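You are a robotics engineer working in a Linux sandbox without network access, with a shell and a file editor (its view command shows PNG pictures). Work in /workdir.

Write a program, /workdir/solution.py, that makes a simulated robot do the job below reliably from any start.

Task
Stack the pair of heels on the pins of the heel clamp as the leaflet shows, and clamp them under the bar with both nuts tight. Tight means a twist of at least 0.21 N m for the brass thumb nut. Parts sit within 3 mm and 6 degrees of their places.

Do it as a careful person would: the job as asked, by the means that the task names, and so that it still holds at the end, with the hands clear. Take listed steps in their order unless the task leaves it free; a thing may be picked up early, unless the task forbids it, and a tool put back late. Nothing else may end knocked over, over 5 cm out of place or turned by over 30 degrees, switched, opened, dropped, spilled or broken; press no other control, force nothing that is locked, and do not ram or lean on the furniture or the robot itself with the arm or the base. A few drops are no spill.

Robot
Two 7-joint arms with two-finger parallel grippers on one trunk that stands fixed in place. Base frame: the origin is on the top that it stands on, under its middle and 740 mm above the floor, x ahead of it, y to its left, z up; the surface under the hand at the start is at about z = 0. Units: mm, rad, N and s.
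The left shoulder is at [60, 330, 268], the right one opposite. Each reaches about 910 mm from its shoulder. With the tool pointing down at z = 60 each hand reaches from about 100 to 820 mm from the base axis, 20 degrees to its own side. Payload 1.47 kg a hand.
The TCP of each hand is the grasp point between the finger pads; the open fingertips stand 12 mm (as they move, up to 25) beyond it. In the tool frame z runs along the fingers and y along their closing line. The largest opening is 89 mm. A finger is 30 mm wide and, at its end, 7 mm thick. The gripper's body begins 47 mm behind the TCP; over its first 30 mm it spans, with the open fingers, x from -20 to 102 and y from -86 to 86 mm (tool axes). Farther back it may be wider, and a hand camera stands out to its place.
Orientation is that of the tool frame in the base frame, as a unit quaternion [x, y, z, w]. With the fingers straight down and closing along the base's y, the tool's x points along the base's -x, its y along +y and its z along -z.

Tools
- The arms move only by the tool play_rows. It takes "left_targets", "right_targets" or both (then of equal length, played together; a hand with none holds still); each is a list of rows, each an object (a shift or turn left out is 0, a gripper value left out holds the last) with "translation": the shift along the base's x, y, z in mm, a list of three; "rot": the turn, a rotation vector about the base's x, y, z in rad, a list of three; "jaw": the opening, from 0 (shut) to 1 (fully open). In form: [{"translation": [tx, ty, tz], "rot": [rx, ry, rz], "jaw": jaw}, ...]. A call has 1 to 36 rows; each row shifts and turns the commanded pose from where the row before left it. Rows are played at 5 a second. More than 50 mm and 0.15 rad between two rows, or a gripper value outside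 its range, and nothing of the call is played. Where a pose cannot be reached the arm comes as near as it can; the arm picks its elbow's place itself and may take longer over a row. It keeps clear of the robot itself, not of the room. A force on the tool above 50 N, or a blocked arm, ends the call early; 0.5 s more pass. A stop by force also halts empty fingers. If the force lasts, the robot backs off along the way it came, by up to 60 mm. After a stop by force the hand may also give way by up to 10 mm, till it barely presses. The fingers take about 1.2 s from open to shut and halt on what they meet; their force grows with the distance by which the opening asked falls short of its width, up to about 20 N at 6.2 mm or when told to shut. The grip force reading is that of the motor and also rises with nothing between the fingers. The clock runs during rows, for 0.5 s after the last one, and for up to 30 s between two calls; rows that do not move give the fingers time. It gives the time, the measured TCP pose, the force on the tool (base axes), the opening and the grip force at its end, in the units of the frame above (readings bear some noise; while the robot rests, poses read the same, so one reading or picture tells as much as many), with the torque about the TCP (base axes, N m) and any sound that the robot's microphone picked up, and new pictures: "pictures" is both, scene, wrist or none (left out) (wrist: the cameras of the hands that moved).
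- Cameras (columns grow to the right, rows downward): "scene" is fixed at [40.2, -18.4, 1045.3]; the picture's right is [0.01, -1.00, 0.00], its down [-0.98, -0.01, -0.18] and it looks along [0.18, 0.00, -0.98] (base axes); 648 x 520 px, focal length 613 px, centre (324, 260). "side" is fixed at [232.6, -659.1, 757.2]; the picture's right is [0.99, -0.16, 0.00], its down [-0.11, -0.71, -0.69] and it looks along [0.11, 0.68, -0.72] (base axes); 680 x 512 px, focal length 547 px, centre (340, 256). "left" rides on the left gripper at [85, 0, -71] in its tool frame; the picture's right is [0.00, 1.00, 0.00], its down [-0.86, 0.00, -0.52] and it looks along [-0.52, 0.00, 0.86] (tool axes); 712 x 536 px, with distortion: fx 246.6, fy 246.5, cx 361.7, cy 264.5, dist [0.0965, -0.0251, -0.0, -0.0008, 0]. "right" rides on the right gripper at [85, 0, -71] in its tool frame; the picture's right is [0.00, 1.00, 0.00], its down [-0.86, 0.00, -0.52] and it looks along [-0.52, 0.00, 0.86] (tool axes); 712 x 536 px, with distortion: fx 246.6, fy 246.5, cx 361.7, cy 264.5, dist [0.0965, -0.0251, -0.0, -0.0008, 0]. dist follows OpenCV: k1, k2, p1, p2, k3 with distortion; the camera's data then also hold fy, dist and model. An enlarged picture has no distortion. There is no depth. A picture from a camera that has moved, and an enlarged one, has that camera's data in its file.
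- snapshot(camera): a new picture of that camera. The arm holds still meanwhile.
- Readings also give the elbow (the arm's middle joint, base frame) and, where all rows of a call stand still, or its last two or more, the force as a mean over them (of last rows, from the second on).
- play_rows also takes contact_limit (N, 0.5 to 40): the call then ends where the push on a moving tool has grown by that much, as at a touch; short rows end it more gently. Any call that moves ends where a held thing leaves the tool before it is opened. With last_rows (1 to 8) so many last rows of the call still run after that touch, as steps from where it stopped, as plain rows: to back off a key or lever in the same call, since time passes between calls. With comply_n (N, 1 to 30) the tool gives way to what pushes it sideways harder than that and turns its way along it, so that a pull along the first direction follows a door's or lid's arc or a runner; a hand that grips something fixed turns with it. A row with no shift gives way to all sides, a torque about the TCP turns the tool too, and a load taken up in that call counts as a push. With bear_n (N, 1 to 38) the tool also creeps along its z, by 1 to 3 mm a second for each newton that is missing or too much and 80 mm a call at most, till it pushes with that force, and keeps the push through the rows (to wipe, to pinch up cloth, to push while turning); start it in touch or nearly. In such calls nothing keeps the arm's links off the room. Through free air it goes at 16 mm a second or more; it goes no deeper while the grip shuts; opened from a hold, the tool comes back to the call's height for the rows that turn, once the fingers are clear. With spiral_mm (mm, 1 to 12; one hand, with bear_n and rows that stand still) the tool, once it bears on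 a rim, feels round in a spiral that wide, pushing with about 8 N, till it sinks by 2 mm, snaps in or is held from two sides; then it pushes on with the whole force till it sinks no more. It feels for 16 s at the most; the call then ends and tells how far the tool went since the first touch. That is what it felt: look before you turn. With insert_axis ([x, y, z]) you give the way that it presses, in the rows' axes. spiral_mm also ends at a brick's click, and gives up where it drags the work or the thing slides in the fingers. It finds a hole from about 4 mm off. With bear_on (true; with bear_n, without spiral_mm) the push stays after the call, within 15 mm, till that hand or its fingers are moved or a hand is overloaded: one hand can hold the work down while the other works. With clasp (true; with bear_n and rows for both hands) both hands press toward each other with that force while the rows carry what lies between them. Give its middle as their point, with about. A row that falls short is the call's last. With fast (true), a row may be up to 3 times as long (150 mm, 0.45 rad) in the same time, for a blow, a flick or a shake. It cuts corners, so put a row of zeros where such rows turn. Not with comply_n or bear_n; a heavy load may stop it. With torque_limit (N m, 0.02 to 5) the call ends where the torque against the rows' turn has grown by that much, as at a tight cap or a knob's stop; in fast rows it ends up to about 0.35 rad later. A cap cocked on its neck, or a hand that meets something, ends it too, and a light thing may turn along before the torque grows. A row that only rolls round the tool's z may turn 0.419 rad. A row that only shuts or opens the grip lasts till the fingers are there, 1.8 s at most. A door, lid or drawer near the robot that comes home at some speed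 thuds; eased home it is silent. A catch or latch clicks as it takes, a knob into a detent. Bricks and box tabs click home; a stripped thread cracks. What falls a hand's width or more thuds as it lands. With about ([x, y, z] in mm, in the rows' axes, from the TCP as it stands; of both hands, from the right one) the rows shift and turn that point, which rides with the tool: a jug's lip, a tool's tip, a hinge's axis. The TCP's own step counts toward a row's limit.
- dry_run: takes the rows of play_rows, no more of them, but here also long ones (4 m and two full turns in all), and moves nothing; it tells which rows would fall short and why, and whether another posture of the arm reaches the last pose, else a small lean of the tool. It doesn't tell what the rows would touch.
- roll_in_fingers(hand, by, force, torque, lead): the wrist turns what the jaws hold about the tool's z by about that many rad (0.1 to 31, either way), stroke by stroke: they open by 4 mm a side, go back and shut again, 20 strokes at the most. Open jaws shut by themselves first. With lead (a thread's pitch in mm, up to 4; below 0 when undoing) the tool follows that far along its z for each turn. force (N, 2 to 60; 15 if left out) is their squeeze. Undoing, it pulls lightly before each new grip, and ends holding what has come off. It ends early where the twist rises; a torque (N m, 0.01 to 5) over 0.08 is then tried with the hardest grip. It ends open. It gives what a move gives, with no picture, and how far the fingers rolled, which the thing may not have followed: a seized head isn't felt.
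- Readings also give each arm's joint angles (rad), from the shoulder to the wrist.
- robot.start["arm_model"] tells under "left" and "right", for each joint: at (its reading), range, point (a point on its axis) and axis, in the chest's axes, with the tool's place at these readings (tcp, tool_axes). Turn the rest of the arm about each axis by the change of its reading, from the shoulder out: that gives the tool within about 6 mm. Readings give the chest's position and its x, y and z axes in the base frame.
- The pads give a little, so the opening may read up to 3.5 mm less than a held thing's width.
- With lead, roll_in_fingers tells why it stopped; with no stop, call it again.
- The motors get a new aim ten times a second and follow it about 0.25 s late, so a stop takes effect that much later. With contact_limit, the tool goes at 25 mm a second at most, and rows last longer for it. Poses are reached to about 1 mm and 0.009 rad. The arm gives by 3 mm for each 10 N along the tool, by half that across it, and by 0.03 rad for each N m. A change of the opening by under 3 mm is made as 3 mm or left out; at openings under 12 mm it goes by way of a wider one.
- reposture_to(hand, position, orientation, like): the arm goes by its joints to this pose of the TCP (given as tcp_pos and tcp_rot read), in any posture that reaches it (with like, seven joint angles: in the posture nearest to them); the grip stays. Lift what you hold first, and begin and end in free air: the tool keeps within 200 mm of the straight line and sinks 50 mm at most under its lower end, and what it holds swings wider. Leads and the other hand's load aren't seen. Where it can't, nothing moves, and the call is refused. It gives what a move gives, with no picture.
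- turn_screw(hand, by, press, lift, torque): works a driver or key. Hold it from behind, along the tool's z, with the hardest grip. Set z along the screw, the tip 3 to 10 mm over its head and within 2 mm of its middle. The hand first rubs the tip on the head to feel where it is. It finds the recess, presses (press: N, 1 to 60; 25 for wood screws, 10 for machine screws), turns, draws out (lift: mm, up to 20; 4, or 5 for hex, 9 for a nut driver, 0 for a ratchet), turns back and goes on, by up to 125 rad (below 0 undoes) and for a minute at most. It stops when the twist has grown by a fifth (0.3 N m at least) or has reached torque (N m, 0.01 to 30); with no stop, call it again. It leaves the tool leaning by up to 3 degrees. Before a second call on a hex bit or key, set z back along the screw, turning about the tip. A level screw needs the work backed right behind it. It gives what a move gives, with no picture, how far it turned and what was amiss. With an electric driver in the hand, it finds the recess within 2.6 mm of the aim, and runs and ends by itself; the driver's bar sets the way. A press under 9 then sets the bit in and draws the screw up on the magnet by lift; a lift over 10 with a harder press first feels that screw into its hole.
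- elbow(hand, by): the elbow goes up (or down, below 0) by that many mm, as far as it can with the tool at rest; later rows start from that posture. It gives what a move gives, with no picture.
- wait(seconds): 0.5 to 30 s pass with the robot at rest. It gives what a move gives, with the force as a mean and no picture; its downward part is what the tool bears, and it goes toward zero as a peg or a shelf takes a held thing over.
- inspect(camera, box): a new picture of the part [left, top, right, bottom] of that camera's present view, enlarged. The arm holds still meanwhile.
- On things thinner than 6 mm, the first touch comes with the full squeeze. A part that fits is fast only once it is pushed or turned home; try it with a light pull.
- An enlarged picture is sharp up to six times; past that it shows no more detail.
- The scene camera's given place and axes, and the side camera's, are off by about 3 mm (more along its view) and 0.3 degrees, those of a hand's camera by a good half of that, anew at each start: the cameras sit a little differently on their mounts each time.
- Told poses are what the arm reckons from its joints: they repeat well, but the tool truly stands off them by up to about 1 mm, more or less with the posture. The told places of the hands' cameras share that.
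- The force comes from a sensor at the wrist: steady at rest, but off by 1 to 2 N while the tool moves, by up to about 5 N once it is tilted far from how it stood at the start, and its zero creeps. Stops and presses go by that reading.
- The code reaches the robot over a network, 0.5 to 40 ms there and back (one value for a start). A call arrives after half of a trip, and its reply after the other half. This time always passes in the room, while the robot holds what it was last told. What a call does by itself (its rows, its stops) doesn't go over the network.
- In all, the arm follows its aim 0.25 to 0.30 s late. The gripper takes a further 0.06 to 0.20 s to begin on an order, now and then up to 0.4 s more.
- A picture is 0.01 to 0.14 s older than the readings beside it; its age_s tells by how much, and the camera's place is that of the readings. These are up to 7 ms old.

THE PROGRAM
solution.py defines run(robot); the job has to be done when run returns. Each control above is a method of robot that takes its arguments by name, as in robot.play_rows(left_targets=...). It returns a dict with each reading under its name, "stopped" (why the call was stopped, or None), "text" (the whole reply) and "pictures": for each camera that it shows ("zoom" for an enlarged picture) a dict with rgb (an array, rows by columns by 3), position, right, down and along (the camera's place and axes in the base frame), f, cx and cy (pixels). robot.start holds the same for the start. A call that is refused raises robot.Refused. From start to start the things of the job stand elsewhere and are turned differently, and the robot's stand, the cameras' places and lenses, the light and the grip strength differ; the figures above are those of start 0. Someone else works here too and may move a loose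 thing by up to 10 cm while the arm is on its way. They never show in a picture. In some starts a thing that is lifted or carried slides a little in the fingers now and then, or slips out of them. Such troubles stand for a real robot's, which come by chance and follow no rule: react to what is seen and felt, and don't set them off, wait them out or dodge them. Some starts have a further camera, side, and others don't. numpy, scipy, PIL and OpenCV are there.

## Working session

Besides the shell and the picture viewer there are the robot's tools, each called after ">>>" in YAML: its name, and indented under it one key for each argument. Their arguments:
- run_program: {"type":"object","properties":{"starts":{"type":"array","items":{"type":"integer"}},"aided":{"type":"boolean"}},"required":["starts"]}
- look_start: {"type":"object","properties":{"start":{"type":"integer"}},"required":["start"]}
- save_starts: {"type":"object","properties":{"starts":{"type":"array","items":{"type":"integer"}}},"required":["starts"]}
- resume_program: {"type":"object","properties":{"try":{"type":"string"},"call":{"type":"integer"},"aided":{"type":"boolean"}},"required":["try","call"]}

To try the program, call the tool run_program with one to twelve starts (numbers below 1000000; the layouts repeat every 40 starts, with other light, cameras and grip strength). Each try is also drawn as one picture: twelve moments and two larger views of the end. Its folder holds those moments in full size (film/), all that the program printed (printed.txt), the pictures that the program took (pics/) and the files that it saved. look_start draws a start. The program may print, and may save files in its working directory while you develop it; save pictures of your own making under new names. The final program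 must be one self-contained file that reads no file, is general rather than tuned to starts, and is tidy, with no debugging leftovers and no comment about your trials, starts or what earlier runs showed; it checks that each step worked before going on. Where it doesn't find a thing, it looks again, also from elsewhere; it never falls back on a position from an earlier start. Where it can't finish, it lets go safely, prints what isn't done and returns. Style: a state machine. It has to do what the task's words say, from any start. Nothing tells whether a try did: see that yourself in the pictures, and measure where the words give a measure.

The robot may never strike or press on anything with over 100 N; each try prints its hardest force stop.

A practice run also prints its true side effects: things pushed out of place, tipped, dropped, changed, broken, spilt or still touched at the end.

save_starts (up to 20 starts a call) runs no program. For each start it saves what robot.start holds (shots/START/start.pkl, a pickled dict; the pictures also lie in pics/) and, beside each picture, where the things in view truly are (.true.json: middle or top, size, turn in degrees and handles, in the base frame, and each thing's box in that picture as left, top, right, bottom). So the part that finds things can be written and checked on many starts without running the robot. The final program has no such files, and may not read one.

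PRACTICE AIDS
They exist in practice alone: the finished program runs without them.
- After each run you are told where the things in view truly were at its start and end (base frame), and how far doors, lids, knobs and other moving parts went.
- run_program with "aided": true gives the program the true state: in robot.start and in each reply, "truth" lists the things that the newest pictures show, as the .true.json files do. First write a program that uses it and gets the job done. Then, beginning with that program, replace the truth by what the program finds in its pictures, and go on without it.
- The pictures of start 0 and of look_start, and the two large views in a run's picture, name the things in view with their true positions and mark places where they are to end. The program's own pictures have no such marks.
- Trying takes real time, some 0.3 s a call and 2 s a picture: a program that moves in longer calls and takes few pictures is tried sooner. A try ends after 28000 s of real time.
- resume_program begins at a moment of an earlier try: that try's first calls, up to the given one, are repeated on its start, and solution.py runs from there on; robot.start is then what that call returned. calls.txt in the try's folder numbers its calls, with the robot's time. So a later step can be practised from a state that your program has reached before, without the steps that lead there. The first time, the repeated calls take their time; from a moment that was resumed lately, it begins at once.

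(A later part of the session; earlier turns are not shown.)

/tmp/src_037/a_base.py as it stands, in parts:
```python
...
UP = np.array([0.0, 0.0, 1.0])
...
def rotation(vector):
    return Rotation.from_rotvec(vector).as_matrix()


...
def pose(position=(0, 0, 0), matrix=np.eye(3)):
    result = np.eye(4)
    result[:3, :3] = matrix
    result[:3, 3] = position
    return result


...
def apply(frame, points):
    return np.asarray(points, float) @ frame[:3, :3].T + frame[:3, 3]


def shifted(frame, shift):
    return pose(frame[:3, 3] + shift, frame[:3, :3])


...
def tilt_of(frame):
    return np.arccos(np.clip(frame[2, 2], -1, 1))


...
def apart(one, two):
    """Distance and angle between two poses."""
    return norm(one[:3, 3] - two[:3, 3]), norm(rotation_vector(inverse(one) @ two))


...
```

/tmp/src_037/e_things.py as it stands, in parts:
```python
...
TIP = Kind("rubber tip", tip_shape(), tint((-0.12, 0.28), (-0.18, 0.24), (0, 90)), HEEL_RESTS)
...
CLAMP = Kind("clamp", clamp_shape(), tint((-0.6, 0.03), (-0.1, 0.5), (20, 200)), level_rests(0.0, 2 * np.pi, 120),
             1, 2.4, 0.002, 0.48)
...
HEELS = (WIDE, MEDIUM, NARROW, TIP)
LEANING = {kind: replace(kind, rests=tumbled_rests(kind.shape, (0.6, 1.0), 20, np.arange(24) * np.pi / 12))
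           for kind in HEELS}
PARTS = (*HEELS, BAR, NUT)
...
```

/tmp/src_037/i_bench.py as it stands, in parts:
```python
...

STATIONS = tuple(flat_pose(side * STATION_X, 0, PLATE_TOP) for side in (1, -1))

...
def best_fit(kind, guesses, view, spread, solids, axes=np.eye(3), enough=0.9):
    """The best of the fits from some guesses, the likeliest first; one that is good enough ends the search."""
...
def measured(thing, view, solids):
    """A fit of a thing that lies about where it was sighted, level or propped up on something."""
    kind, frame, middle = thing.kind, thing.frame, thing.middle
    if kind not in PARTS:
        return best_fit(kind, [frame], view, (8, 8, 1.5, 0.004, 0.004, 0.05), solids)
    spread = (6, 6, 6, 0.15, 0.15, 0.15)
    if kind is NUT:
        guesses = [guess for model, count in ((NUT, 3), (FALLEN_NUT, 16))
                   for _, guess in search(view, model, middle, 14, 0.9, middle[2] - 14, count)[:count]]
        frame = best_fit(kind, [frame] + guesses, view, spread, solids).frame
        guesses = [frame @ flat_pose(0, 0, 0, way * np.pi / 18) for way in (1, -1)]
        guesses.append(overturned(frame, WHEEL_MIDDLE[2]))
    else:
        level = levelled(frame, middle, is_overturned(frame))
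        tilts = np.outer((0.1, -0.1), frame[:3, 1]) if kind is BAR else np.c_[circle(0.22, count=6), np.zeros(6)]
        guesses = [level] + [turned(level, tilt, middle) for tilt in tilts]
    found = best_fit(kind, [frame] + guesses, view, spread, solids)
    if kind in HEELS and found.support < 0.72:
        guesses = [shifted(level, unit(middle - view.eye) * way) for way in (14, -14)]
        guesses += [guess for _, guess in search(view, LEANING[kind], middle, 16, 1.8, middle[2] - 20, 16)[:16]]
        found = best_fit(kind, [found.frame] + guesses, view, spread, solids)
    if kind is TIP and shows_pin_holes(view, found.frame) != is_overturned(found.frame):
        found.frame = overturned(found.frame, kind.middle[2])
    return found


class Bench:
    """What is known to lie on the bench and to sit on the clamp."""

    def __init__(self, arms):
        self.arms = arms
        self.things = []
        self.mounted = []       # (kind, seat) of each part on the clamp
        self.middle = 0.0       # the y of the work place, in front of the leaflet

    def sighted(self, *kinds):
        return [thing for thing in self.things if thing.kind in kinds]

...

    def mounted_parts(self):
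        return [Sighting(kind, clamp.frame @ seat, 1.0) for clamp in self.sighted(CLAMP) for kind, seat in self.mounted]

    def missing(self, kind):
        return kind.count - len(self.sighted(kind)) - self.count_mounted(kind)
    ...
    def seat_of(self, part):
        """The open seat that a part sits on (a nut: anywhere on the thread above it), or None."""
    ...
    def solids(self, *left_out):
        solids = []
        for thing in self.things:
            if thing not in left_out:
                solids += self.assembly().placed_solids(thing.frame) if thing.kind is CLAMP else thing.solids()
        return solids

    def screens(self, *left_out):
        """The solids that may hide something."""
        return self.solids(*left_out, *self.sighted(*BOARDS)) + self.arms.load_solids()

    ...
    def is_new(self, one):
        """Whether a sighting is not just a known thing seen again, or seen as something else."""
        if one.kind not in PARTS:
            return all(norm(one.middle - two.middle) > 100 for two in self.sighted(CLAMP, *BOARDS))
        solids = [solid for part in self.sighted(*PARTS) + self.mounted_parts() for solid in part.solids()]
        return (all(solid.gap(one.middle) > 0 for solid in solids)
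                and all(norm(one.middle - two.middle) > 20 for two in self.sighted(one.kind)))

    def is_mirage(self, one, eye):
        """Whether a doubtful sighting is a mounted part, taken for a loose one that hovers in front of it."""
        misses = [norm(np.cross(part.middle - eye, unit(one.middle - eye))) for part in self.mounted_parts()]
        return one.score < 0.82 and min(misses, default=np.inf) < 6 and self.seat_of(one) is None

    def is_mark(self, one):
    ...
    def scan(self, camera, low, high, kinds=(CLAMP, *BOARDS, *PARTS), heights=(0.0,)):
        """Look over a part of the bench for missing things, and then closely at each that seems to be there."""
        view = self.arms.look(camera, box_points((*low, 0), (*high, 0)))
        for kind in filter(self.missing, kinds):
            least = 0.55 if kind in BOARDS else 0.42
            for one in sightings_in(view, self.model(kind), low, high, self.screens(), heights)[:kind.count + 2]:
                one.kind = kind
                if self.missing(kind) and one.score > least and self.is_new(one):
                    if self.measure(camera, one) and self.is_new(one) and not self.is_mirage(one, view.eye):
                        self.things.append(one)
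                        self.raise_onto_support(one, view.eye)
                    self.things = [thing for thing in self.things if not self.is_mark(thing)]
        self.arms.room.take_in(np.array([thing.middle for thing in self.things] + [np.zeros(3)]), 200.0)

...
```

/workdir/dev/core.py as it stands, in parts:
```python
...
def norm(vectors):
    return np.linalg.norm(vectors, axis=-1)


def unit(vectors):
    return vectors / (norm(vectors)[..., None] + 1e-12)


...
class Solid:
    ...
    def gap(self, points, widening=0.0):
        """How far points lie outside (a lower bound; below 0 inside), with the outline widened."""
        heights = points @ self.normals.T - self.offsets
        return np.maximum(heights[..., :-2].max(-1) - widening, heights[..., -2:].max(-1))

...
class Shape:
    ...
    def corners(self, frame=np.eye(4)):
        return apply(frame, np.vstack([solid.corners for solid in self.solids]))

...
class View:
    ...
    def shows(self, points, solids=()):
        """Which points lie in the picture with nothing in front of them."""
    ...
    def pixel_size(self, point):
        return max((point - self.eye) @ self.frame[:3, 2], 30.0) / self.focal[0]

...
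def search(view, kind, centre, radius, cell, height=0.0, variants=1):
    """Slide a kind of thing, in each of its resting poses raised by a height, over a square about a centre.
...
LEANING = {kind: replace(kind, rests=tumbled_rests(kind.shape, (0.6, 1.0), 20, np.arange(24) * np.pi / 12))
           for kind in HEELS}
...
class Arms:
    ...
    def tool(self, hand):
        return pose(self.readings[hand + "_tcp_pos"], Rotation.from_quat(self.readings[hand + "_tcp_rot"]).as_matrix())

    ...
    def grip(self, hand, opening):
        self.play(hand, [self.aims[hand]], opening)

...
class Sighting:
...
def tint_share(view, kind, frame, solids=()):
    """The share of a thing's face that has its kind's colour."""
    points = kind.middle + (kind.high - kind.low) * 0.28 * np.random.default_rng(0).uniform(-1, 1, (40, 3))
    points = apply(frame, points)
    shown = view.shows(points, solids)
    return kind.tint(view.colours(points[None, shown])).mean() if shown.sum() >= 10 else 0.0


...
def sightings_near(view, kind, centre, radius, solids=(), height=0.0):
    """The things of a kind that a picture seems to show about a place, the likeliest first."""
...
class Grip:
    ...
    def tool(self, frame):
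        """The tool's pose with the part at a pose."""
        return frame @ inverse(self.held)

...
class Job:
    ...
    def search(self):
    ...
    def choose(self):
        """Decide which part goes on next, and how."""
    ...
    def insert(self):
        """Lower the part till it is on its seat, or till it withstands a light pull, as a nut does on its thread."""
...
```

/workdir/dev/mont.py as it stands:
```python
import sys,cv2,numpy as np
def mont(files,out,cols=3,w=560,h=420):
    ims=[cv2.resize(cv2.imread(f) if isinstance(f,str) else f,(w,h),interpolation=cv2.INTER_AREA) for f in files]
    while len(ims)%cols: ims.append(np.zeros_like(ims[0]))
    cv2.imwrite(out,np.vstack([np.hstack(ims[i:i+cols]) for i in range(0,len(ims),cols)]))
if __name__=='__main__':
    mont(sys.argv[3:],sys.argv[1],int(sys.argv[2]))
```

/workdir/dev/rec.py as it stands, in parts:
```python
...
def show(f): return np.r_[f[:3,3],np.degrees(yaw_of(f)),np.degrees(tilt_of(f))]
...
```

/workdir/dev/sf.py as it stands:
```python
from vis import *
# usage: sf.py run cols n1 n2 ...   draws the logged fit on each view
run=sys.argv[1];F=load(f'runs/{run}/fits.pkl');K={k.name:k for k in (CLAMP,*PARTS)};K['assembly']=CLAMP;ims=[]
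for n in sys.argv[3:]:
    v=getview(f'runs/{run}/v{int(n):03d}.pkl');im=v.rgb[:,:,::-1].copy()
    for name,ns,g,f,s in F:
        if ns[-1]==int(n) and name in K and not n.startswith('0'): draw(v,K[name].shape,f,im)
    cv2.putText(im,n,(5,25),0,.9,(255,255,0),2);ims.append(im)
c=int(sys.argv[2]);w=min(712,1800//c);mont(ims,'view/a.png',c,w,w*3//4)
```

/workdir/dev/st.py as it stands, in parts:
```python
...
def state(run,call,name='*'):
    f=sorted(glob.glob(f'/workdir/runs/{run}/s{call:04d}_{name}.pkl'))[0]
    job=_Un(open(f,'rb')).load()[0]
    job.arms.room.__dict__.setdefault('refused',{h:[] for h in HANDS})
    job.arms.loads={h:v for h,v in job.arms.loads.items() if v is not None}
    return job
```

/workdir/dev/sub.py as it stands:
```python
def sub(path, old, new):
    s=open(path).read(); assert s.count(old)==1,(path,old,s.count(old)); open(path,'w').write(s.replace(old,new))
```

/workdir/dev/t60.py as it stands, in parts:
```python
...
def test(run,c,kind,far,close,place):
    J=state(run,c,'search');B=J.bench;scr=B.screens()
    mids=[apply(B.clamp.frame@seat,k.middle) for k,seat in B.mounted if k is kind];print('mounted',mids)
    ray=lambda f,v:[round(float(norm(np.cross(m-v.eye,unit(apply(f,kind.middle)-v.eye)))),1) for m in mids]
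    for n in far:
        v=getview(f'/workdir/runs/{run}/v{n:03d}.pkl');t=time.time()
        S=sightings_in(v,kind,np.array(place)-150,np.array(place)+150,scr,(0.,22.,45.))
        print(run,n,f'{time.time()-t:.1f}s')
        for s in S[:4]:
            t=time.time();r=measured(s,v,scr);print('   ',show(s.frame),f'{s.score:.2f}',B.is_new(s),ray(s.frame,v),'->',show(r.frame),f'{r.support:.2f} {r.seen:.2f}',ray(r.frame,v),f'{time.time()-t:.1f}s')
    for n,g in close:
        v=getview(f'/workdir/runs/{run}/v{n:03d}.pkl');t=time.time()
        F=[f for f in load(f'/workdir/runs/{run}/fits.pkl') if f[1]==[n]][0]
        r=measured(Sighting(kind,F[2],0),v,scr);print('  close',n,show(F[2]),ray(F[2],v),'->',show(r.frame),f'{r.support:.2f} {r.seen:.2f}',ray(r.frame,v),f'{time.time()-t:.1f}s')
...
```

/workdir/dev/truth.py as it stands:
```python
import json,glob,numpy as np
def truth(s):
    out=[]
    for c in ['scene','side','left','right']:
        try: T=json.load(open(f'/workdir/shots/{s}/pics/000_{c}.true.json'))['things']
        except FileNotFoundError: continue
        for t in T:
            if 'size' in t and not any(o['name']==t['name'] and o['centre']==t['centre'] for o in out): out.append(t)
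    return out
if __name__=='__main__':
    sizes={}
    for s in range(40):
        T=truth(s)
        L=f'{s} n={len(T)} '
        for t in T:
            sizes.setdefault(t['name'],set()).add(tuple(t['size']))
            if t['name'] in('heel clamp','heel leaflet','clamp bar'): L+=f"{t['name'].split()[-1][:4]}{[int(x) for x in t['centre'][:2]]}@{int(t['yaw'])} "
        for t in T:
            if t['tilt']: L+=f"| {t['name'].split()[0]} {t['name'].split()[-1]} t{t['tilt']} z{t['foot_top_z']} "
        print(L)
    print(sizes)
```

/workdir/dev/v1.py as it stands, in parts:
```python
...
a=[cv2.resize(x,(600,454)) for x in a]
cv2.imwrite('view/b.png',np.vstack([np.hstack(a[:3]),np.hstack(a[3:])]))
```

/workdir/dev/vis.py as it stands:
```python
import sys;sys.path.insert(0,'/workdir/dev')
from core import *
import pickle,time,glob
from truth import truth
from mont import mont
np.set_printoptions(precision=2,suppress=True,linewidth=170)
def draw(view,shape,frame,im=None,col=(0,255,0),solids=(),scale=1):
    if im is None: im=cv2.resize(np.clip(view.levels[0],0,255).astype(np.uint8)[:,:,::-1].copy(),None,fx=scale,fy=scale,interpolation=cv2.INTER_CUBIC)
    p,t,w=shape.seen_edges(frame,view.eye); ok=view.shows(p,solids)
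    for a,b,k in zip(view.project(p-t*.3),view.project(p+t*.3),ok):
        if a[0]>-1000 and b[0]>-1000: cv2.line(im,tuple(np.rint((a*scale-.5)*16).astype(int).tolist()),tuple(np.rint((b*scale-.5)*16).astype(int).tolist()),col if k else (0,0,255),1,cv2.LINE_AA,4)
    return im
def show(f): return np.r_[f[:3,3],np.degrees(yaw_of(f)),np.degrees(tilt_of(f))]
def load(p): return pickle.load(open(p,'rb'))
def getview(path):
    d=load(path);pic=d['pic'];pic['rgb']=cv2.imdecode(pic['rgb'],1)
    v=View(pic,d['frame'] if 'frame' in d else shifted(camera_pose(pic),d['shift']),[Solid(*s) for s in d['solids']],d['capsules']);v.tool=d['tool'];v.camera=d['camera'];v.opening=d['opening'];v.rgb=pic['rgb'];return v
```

```bash
cd /workdir; grep -v "^   c[0-9]" runs/037_start382/log.txt | cut -c1-200 | awk '/== choose.*narrow/{n++} n>=3' | sed -n 1,200p | grep -v "sup0.[0-4]" | sed -n 12,80p; python3 dev/sf.py 037_start382 3 0214 0239 0263 37 46 47
```

```text
   fit rubber tip v[97] [227.11  40.49  95.19  54.95   0.3 ] sup0.94 seen0.77 moved[ 0.48  0.92 -1.2 ] 0.3
   fit assembly v[98] [200.64   2.79   0.32  54.86   0.01] sup0.70 seen0.74 moved[-0.44 -0.5   0.32] 0.05
   fit assembly v[99] [225.88  38.86  47.16  54.43   0.46] sup0.85 seen0.77 moved[-0.06 -0.04  0.08] 0.07
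   fit assembly v[99] [225.88  38.86  47.15  54.43   0.46] sup0.85 seen0.77 moved[-0.06 -0.04  0.08] 0.07
   fit assembly v[99] [225.88  38.85  47.16  54.43   0.47] sup0.85 seen0.77 moved[-0.   -0.    0.01] 0.01
   fit rubber tip v[99] [225.88  38.85  47.16  54.43   0.47] sup0.85 seen0.77 moved[-0.06 -0.04  0.08] 0.1
   fit assembly v[100] [200.61   2.72   0.14  54.82   0.06] sup0.75 seen0.65 moved[-0.03 -0.07  0.14] 0.08
== insert c237 t519.4 cpu245 rubber tip 
== check c241 t525.4 cpu245 rubber tip 
   fit rubber tip v[101] [226.05  38.16  38.39  54.83   0.1 ] sup0.94 seen1.00 moved[-0.2   0.18  0.14] 0.7
== choose c242 t525.4 cpu245 rubber tip 
== choose c242 t525.4 cpu245 rubber tip 
== examine c242 t525.4 cpu246 rubber tip left grip0.0 cost1.3
   fit rubber tip v[102] [ 269.89 -194.35    8.44  -95.05    0.22] sup0.93 seen1.00 moved[-1.9  -0.18  0.24] 0.2
   fit rubber tip v[103] [ 269.92 -193.98    8.16  -95.05    0.24] sup0.94 seen1.00 moved[ 0.03  0.37 -0.28] 0.0
== grasp c247 t530.9 cpu246 rubber tip 
== carry c252 t540.4 cpu246 rubber tip 
== align c256 t548.3 cpu246 rubber tip 
!! Setback the rubber tip has slipped out of the fingers
== recover c256 t548.3 cpu246 rubber tip 
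== search c257 t550.3 cpu246 rubber tip 
   fit rubber tip v[107] [223.24  38.13  51.39  53.93   8.38] sup0.71 seen1.00 moved[ 0.08  0.13 -1.09] 2.2
   fit rubber tip v[107] [225.78  38.82  39.71  55.2    3.11] sup0.96 seen0.61 moved[  2.53   0.69 -11.69] 11.6
   fit rubber tip v[110] [ 40.88   0.59  34.54 -89.97  56.94] sup0.99 seen0.01 moved[-14.19  -0.75   3.16] 37.4
   fit rubber tip v[112] [225.91  37.04  38.48  54.58   0.35] sup0.94 seen0.96 moved[ 0.63  2.37 -3.41] 1.9
   fit rubber tip v[115] [ 32.12 -27.98  58.85 -93.01  32.66] sup0.51 seen0.45 moved[13.97 16.34 -2.52] 59.6
   fit rubber tip v[117] [228.38  38.57  39.39  54.72   0.34] sup0.97 seen0.88 moved[ 0.03 -0.68 -3.53] 32.9
   fit rubber tip v[121] [227.13  36.88  38.33  54.71   0.38] sup0.90 seen0.84 moved[-2.07  3.24 -6.34] 3.0
   fit rubber tip v[122] [ 246.02   85.04   19.08 -128.49   34.64] sup0.65 seen0.48 moved[-0.15  1.52 -1.78] 7.4
== choose c281 t622.0 cpu327 rubber tip 
== examine c281 t622.0 cpu333 rubber tip right grip2.0 cost2.0 ASIDE
!! Setback the rubber tip is not where it was
== recover c286 t658.4 cpu335 rubber tip 
== search c286 t658.4 cpu335 rubber tip 
   fit rubber tip v[126] [227.33  39.69  38.61  54.73   0.29] sup0.96 seen0.90 moved[ -1.41  -6.04 -10.28] 7.8
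   fit rubber tip v[129] [229.25  36.22  52.08  55.98   7.9 ] sup0.76 seen1.00 moved[-0.03 -0.01  0.21] 0.5
   fit rubber tip v[130] [ 243.15   94.11   14.99 -126.65    4.28] sup0.50 seen0.49 moved[ -4.08   0.9  -14.03] 55.0
   fit rubber tip v[134] [227.33  38.61  39.25  54.77   0.21] sup0.97 seen0.86 moved[-0.18 -1.07 -3.1 ] 32.7
   fit rubber tip v[138] [233.65  29.47  52.34  55.29   3.55] sup0.69 seen1.00 moved[ 1.31 -2.21  3.62] 1.2
   fit rubber tip v[138] [233.63  29.53  52.25  55.24   3.56] sup0.69 seen1.00 moved[-0.02  0.06 -0.09] 0.1
   fit rubber tip v[139] [226.24 -85.15  41.43 178.4   62.03] sup0.52 seen0.94 moved[3.73 0.95 4.48] 81.8
   fit rubber tip v[141] [ 241.93   70.62   57.2  -154.94   56.74] sup0.50 seen0.69 moved[-13.79   1.02  11.13] 55.8
   fit rubber tip v[147] [225.94  38.24  43.67  54.53   0.33] sup0.93 seen0.68 moved[ 1.7  -1.15 -5.15] 1.4
== choose c319 t770.8 cpu435 rubber tip 
== examine c319 t770.8 cpu435 rubber tip left grip0.0 cost0.7
   fit rubber tip v[148] [226.97  38.78  38.58  54.7    0.31] sup0.96 seen0.86 moved[ 1.03  0.53 -5.09] 0.6
!! Setback the rubber tip is not where it was
== recover c322 t786.4 cpu435 rubber tip 
== search c322 t786.4 cpu435 rubber tip 
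   fit rubber tip v[154] [227.75  32.18  51.76  54.93   1.51] sup0.77 seen1.00 moved[-0.06 -3.2   3.9 ] 23.8
   fit rubber tip v[155] [275.21  68.69  14.93 148.19  35.82] sup0.52 seen0.64 moved[  1.92   1.89 -10.75] 90.9
   fit rubber tip v[158] [228.89  37.63  39.35  54.95   0.35] sup0.97 seen0.85 moved[-0.21 -3.72 -5.47] 32.0
   fit rubber tip v[162] [227.2   36.5   38.47  54.71   0.33] sup0.91 seen1.00 moved[-2.24  2.88 -5.8 ] 2.8
   fit rubber tip v[163] [  15.88  -38.34   47.73 -109.25   37.37] sup0.61 seen0.43 moved[-17.47  -5.61  -0.86] 26.0
   fit rubber tip v[164] [226.57 -86.22  42.43 177.87  62.43] sup0.52 seen0.92 moved[4.24 0.83 6.31] 83.3
   fit rubber tip v[171] [226.    38.2   43.49  54.55   0.29] sup0.92 seen0.68 moved[ 1.76 -1.2  -5.34] 1.5
== choose c355 t889.1 cpu529 rubber tip 
== examine c355 t889.1 cpu530 rubber tip left grip1.6 cost1.6
   fit rubber tip v[172] [229.85  35.9   45.48  55.47   5.25] sup0.68 seen1.00 moved[ 3.85 -2.3   1.99] 5.3
   fit rubber tip v[172] [229.84  35.91  45.47  55.47   5.24] sup0.68 seen1.00 moved[-0.01  0.   -0.02] 0.0
   fit rubber tip v[173] [231.08  36.41  43.22  55.94   3.84] sup0.73 seen1.00 moved[ 1.24  0.51 -2.25] 2.8
== grasp c360 t914.1 cpu535 rubber tip 
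!! Setback the fingers did not get hold of the rubber tip
== recover c364 t923.3 cpu535 rubber tip 
!! Setback the left hand did not get where it should (out of reach)
== recover c365 t924.7 cpu535 rubber tip 
== choose c365 t924.7 cpu535 rubber tip 
== examine c365 t924.7 cpu535 rubber tip left grip0.0 cost1.0
   fit rubber tip v[174] [225.57  37.83  38.64  56.39   0.29] sup0.91 seen1.00 moved[-5.51  1.41 -4.57] 3.8
```

View /workdir/view/a.png

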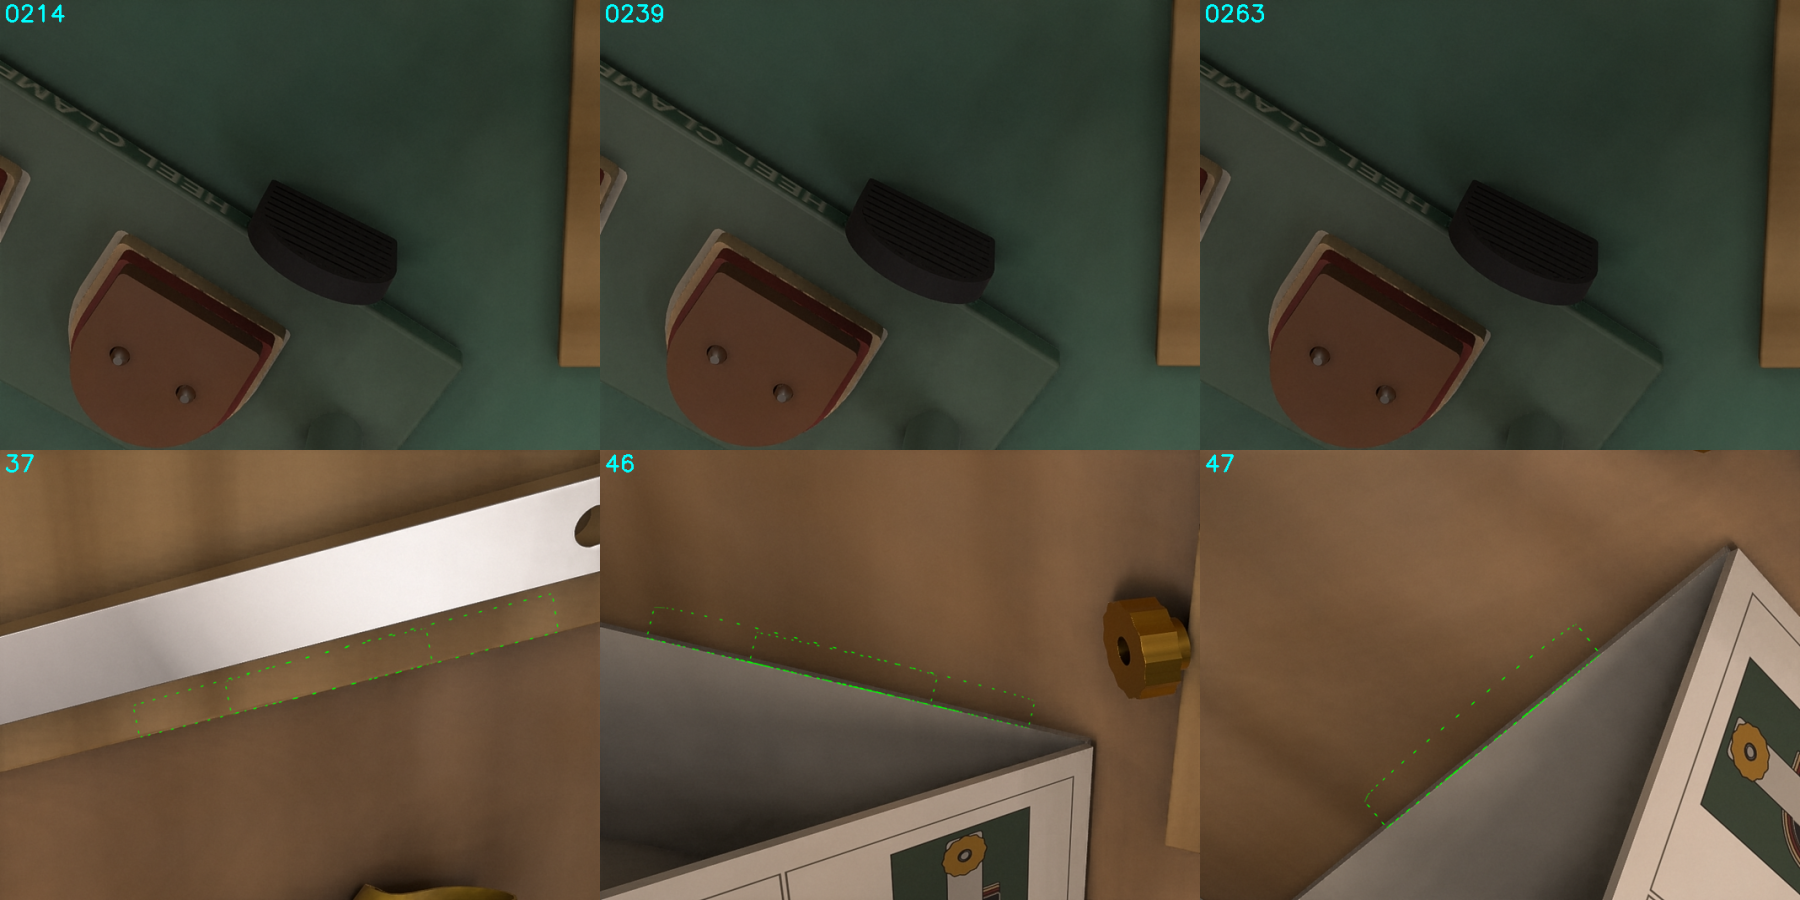

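```bash
cd /workdir/dev && python3 - <<'EOF'
from sub import sub
sub('../src/i_bench.py','''        solids = [solid for part in self.sighted(*PARTS) + self.mounted_parts() for solid in part.solids()]
        return (all(solid.gap(one.middle) > 0 for solid in solids)
                and all(norm(one.middle - two.middle) > 20 for two in self.sighted(one.kind)))

    def is_mirage(self, one, eye):
        """Whether a doubtful sighting is a mounted part, taken for a loose one that hovers in front of it."""
        misses = [norm(np.cross(part.middle - eye, unit(one.middle - eye))) for part in self.mounted_parts()]
        return one.score < 0.82 and min(misses, default=np.inf) < 6 and self.seat_of(one) is None
''','''        known = self.sighted(*PARTS) + [Sighting(kind, clamp.frame @ seat, 1.0)
                                        for clamp in self.sighted(CLAMP) for kind, seat in self.mounted]
        return (all(solid.gap(one.middle) > 0 for two in known for solid in two.solids())
                and all(norm(one.middle - two.middle) > 20 for two in known if two.kind is one.kind))
''')
sub('../src/i_bench.py','''    def mounted_parts(self):
        return [Sighting(kind, clamp.frame @ seat, 1.0) for clamp in self.sighted(CLAMP) for kind, seat in self.mounted]

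''','')
sub('../src/i_bench.py','''and not self.is_mirage(one, view.eye):''','''and not is_doubtful(one):''')
sub('../src/i_bench.py','''        found = best_fit(kind, [found.frame] + guesses, view, spread, solids)
''','''        leaning = best_fit(kind, [found.frame] + guesses, view, spread, solids)
        found = leaning if leaning.support > FIRM_PROOF else found
''')
sub('../src/i_bench.py','''class Bench:
''','''def is_doubtful(one):
    """Whether a lift or a tip seems to stand up or to hover, without firm proof of that."""
    return one.kind in HEELS and one.kind.shape.corners(one.frame)[:, 2].max() > 32 and one.score < FIRM_PROOF


class Bench:
''')
sub('../src/i_bench.py','''STATIONS = tuple''','''FIRM_PROOF = 0.8        # the share of its edges that a picture has to bear out for a part in an unlikely pose
STATIONS = tuple''')
sub('../src/e_things.py','''(0.6, 1.0), 20,''','''(0.6, 1.0, 1.5), 20,''')
EOF
cd ..; ./build.sh dev/rec.py dev/p_drop.py; cd dev; ls ../runs/037_start382/s0257* ../runs/037_start382/s0441*; cat > t62.py <<'EOF'
from st import *
J=state('037_start382',257,'search');B=J.bench;kind=TIP;scr=B.screens()
F=load('/workdir/runs/037_start382/fits.pkl')
for n in (139,164,214,239):
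    v=getview(f'/workdir/runs/037_start382/v{n:03d}.pkl');t=time.time()
    f=[f for f in F if f[1]==[n]][0]
    r=measured(Sighting(kind,f[2],0),v,scr);print('  close',n,show(f[2]),'->',show(r.frame),f'{r.support:.2f} {r.seen:.2f}',f'{time.time()-t:.1f}s',tint_share(v,kind,r.frame,scr))
B.things.append(Sighting(kind,r.frame,r.support));t=time.time()
try:
    s=J.choose();p=J.plan;part=J.part
    print('  ',show(part.frame),s.__name__,J.aside,J.arms.room.leeway,p and (type(p).__name__,p.hand,p.grip.cost,getattr(p,'shift',0),show(p.grip.tool(part.frame)),p.cost),time.time()-t)
except Setback as e: print(e)
B.things.pop()
for n in (104,105,106,108,109,111,113,114):
    v=getview(f'/workdir/runs/037_start382/v{n:03d}.pkl');t=time.time()
    S=sightings_near(v,kind,np.array([210.,-84]),75,scr,22.)
    print(n,v.camera,v.eye,v.pixel_size(np.array([210.,-84,0])),v.shows(np.array([[210.,-84,24]]),scr),[(show(s.frame),round(s.score,2)) for s in S],f'{time.time()-t:.1f}')
EOF
timeout 500 python3 t62.py
```

```text
../runs/037_start382/s0257_search.pkl
../runs/037_start382/s0441_recover.pkl
../runs/037_start382/s0441_search.pkl
  close 139 [221.53 -85.36  33.21 -98.35  56.36] -> [ 222.51  -86.09   36.95 -100.48   57.21] 0.39 0.95 3.3s 1.0
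  close 164 [221.84 -86.2   33.52 -97.47  56.44] -> [222.34 -87.05  36.12 -98.88  58.58] 0.40 0.87 3.2s 1.0
  close 214 [221.42 -86.1   33.09 -98.58  56.45] -> [221.07 -86.4   33.68 -99.91  57.  ] 0.41 0.96 4.3s 1.0
  close 239 [220.23 -86.34  31.65 -99.    56.48] -> [ 219.69  -86.43   30.83 -100.09   57.13] 0.41 0.89 3.5s 1.0
   [ 219.69  -86.43   30.83 -100.09   57.13] examine True 4.0 ('Drag', 'right', 0.0, array([40.,  0.,  0.]), array([216.81, -85.37,  79.14, -63.43, 180.  ]), np.float64(1.9720015836272094e-05)) 10.451602935791016
104 left [253.16 -57.96 299.99] 0.5949162146352146 [ True] [(array([195.55, -74.85,  27.71,  60.78,   1.45]), np.float64(0.44)), (array([165.38, -88.02,  29.42,  54.59,   3.24]), np.float64(0.42)), (array([217.99, -16.47,  27.96,  55.16,   5.78]), np.float64(0.42)), (array([ 140.3 ,  -69.2 ,   30.01, -123.95,    3.42]), np.float64(0.41))] 1.5
105 left [253.16 -57.96 299.99] 0.23435337169087897 [ True] [(array([195.7 , -75.41,  28.18,  60.94,   6.12]), np.float64(0.29)), (array([143.25, -69.31,  27.45, 134.28,   0.87]), np.float64(0.14))] 1.5
106 left [190.28  21.97 299.19] 0.7042517203704537 [ True] [(array([ 205.83,  -80.75,   26.68, -149.2 ,   57.19]), np.float64(0.58)), (array([ 136.01,  -59.73,   34.27, -124.04,    6.01]), np.float64(0.47)), (array([163.88, -79.97,  29.39, -33.92,   1.32]), np.float64(0.28))] 1.6
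108 left [190.28  21.97 299.19] 0.2346427165427555 [ True] [(array([ 205.58,  -80.08,   27.13, -147.88,   57.91]), np.float64(0.38)), (array([161.21, -79.6 ,  26.31, -36.64,   1.56]), np.float64(0.12))] 1.7
109 left [190.28  21.97 299.19] 0.21398039352876008 [False] [(array([ 148.89,  -39.63,   27.78, -124.75,    1.58]), np.float64(0.26)), (array([161.47, -80.4 ,  29.57,  54.65,   4.57]), np.float64(0.23))] 1.9
111 left [ 192.39 -138.75  299.69] 0.647664160282852 [ True] [(array([163.29, -94.09,  31.34, -34.45,   3.81]), np.float64(0.56)), (array([ 137.89,  -66.62,   24.9 , -126.05,    2.92]), np.float64(0.39)), (array([216.81, -14.36,  28.82,  50.95,   4.61]), np.float64(0.38)), (array([194.71, -77.11,  28.39, -27.96,   4.01]), np.float64(0.32))] 1.5
113 left [ 192.39 -138.75  299.69] 0.27217673093093164 [ True] [(array([164.1 , -94.82,  28.83, -34.34,   3.31]), np.float64(0.35)), (array([137.64, -76.62,  31.16, 138.88,   1.75]), np.float64(0.16))] 1.4
114 left [ 192.39 -138.75  299.69] 0.1874431494507029 [False] [(array([252.08,  -6.51,  31.1 , 100.35,  84.82]), np.float64(0.31))] 1.4
```

```bash
cd /workdir; python3 - <<'EOF'
import sys;sys.path.insert(0,'dev')
from vis import *
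ims=[]
for run,n in (('037_start350',52),('037_start350',63),('037_start379',55),('037_start379',62)):
    v=getview(f'runs/{run}/v{n:03d}.pkl');im=np.clip(v.rgb[:,:,::-1]*1.5,0,255).astype(np.uint8).copy();cv2.putText(im,f'{run[-3:]} {n}',(5,25),0,.9,(255,255,0),2);ims.append(im)
mont(ims,'view/b.png',2,712,536)
EOF
```

```text
(no output)
```

View /workdir/view/b.png

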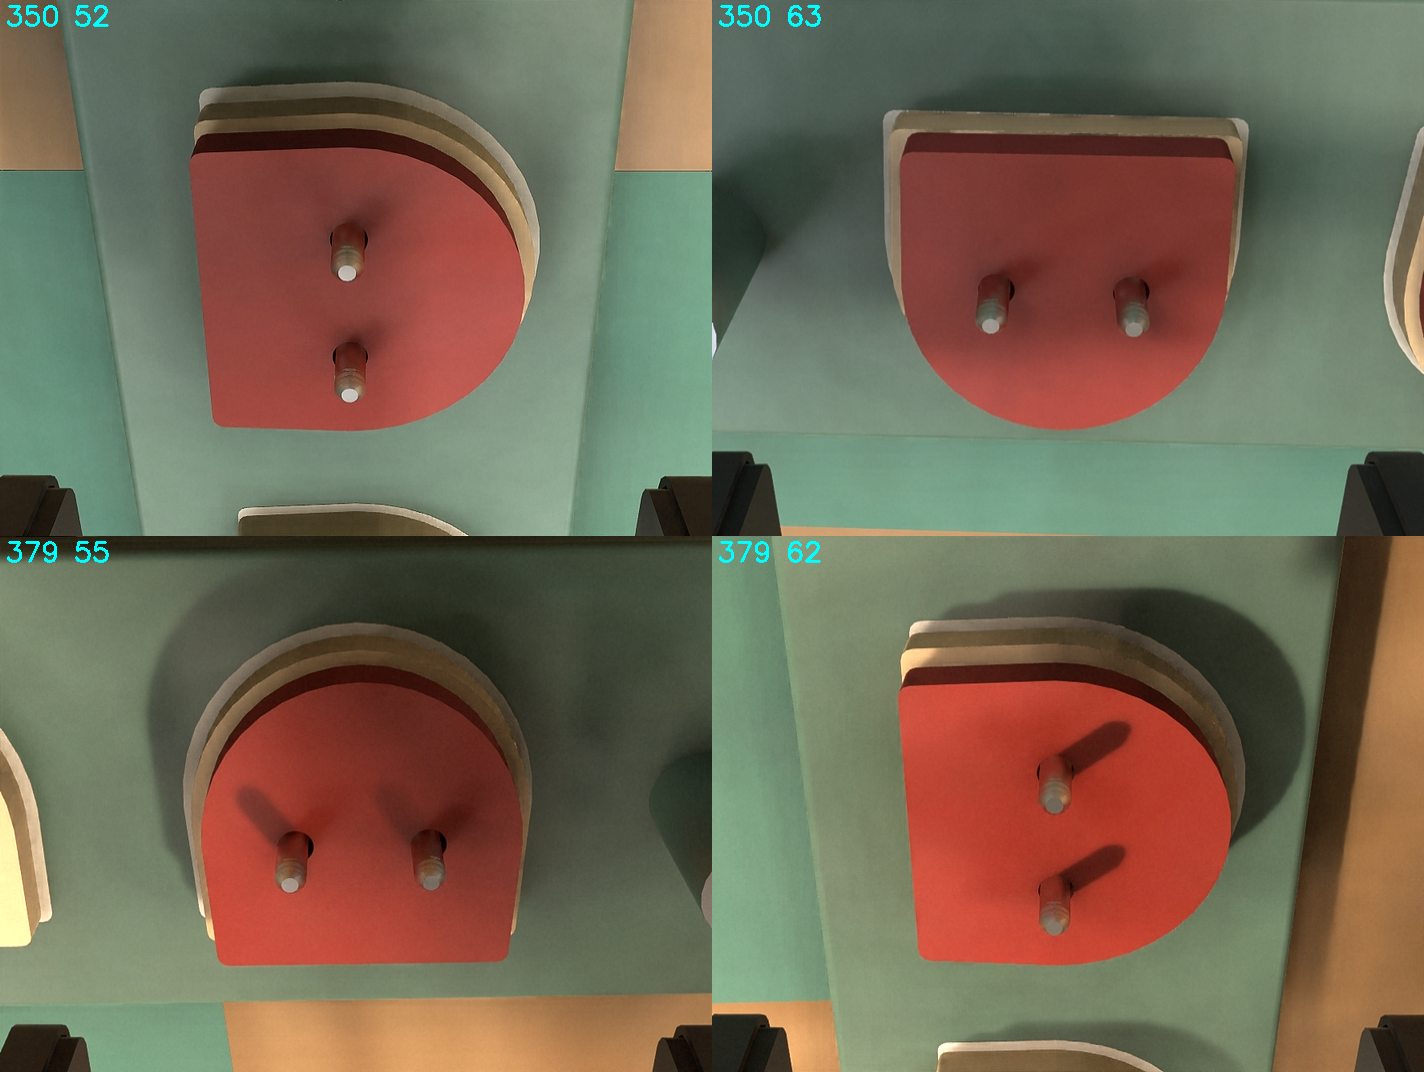

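```bash
cd /workdir/dev; cat > t63.py <<'EOF'
from st import *
J=state('037_start382',257,'search');B=J.bench;kind=TIP;scr=B.screens()
F=load('/workdir/runs/037_start382/fits.pkl')
g=pose(matrix=rotation(UP*np.radians(62))@rotation((np.pi/2,0,0)));g=shifted(g,np.array([210,-84,24.])-apply(g,kind.middle))
ims=[]
for n in (139,214,108,106):
    v=getview(f'/workdir/runs/037_start382/v{n:03d}.pkl');t=time.time()
    r=best_fit(kind,[g],v,(6,6,6,.15,.15,.15),scr);print(n,show(r.frame),apply(r.frame,kind.middle),r.support,r.seen)
    ims.append(draw(v,kind.shape,r.frame))
    if n!=106:
      f=[f for f in F if f[1]==[n]]
      m=apply(f[0][2],kind.middle) if f else np.array([206,-80,29.]);print(m)
      for h in (m[2]-20,0):
        S=search(v,LEANING[kind],m,16,1.8,h,16)[:16];print([(round(float(s),2),round(np.degrees(apart(x,r.frame)[1])),round(np.degrees(tilt_of(x)))) for s,x in S])
mont(ims,'../view/a.png',2,712,536)
B.things.append(Sighting(kind,g,r.support));t=time.time()
try:
    s=J.choose();p=J.plan;part=J.part
    print('  ',show(part.frame),s.__name__,J.aside,J.arms.room.leeway,p and (type(p).__name__,p.hand,p.grip.cost,getattr(p,'shift',0),show(p.grip.tool(part.frame)),p.cost),time.time()-t)
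except Setback as e: print(e)
EOF
timeout 500 python3 t63.py; cat ../src/a_base.py | sed -n 1,110p
```

```text
139 [207.38 -82.82  25.24  61.44  91.75] [210.6  -84.54  25.13] 0.703747471179459 1.0
[218.7  -84.25  35.23]
[(0.42, 10, 86), (0.41, 75, 86), (0.4, 60, 86), (0.4, 172, 86), (0.39, 170, 57), (0.39, 151, 57), (0.39, 18, 86), (0.39, 176, 86), (0.38, 178, 86), (0.38, 172, 86), (0.38, 175, 86), (0.38, 172, 86), (0.38, 172, 57), (0.38, 154, 57), (0.38, 18, 86), (0.38, 172, 86)]
[(0.51, 10, 86), (0.48, 12, 86), (0.44, 60, 86), (0.44, 172, 57), (0.43, 18, 86), (0.43, 75, 86), (0.4, 121, 86), (0.4, 180, 86), (0.39, 170, 57), (0.39, 154, 57), (0.39, 179, 86), (0.38, 148, 57), (0.38, 161, 57), (0.38, 172, 86), (0.38, 170, 86), (0.38, 90, 86)]
214 [207.72 -83.51  25.66  61.61  91.61] [210.95 -85.21  25.55] 0.6961419319476128 1.0
[218.59 -85.    35.11]
[(0.42, 75, 86), (0.41, 90, 86), (0.41, 10, 86), (0.4, 60, 86), (0.39, 18, 86), (0.38, 160, 57), (0.37, 18, 86), (0.37, 172, 86), (0.37, 172, 86), (0.37, 154, 57), (0.36, 180, 86), (0.36, 175, 86), (0.36, 171, 86), (0.36, 175, 86), (0.35, 179, 86), (0.35, 174, 86)]
[(0.5, 10, 86), (0.47, 11, 86), (0.44, 60, 86), (0.44, 18, 86), (0.44, 172, 57), (0.41, 75, 86), (0.4, 171, 57), (0.39, 154, 57), (0.39, 121, 86), (0.39, 179, 86), (0.39, 136, 86), (0.39, 180, 86), (0.39, 172, 86), (0.38, 151, 86), (0.38, 153, 57), (0.38, 77, 86)]
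108 [206.66 -81.78  25.11  62.02  89.91] [209.89 -83.49  25.11] 0.9176426040721167 1.0
[208.63 -81.49  29.02]
[(0.52, 154, 57), (0.5, 140, 57), (0.48, 180, 86), (0.46, 179, 86), (0.44, 126, 57), (0.43, 177, 86), (0.42, 179, 86), (0.41, 176, 86), (0.39, 172, 86), (0.37, 169, 57), (0.37, 171, 86), (0.37, 112, 57), (0.36, 177, 86), (0.36, 151, 86), (0.35, 148, 57), (0.35, 173, 86)]
[(0.53, 140, 57), (0.48, 169, 86), (0.48, 154, 57), (0.47, 179, 86), (0.47, 180, 86), (0.45, 106, 57), (0.45, 169, 86), (0.44, 179, 86), (0.44, 126, 57), (0.42, 176, 86), (0.42, 43, 57), (0.42, 120, 57), (0.42, 177, 86), (0.41, 53, 57), (0.4, 31, 86), (0.4, 178, 86)]
106 [207.05 -82.36  23.91  62.07  89.86] [210.27 -84.07  23.92] 0.9632313217708734 1.0
   [206.78 -82.29  24.    62.    90.  ] examine True 4.0 ('Drag', 'right', 0.0, array([40.,  0.,  0.]), array([210.  , -84.  ,  72.26,   0.  , 180.  ]), np.float64(1.961050083859808e-05)) 10.538177490234375
"""Stack a pair of heels on the pins of a heel clamp and clamp them under the bar.

Every thing is found in pictures by fitting a model of its edges.  Every posture is
chosen by inverse kinematics against a capsule model of the robot and the room.  The job
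itself is a state machine (class Job) in which each state checks its own outcome.

Poses are 4 x 4 matrices in the base frame; units are mm, rad, N and s.
"""
import itertools
from contextlib import suppress
from dataclasses import dataclass, field, replace

import cv2
import numpy as np
from scipy.spatial.transform import Rotation

UP = np.array([0.0, 0.0, 1.0])
HANDS = ("left", "right")
OTHER = {"left": "right", "right": "left"}


# --------------------------------------------------------------------------- geometry

def rotation(vector):
    return Rotation.from_rotvec(vector).as_matrix()


def rotation_vector(matrix):
    return Rotation.from_matrix(matrix[:3, :3]).as_rotvec()


def pose(position=(0, 0, 0), matrix=np.eye(3)):
    result = np.eye(4)
    result[:3, :3] = matrix
    result[:3, 3] = position
    return result


def flat_pose(x, y, z, yaw=0.0):
    return pose((x, y, z), rotation(UP * yaw))


def inverse(frame):
    return pose(-frame[:3, :3].T @ frame[:3, 3], frame[:3, :3].T)


def apply(frame, points):
    return np.asarray(points, float) @ frame[:3, :3].T + frame[:3, 3]


def shifted(frame, shift):
    return pose(frame[:3, 3] + shift, frame[:3, :3])


def at_height_of(frame, other):
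    return shifted(frame, UP * (other - frame)[2, 3])


def turned(frame, vector, about):
    """The frame turned by a rotation vector about a point."""
    matrix = rotation(vector)
    return pose(about + matrix @ (frame[:3, 3] - about), matrix @ frame[:3, :3])


def yaw_of(frame):
    return np.arctan2(frame[1, 0] - frame[0, 1], frame[0, 0] + frame[1, 1])


def tilt_of(frame):
    return np.arccos(np.clip(frame[2, 2], -1, 1))


def levelled(frame, about, upside_down=False):
    """A frame turned level by the shortest way."""
    normal = frame[:3, 2] * (-1 if upside_down else 1)
    return turned(frame, unit(np.cross(normal, UP)) * np.arccos(np.clip(normal[2], -1, 1)), about)


def overturned(frame, height):
    """A frame turned over about a line along its y, at a height over its origin."""
    return frame @ pose(UP * 2 * height, np.diag([-1.0, 1.0, -1.0]))


def is_overturned(frame):
    return tilt_of(frame) > 1.9


def wrap(angle, period=2 * np.pi):
    return (angle + period / 2) % period - period / 2


def norm(vectors):
    return np.linalg.norm(vectors, axis=-1)


def unit(vectors):
    return vectors / (norm(vectors)[..., None] + 1e-12)


def apart(one, two):
    """Distance and angle between two poses."""
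    return norm(one[:3, 3] - two[:3, 3]), norm(rotation_vector(inverse(one) @ two))


def is_near(one, two, distance, angle):
    return all(np.less(apart(one, two), (distance, angle)))


def box_points(low, high):
    return np.array(list(itertools.product(*zip(low, high))), float)
```

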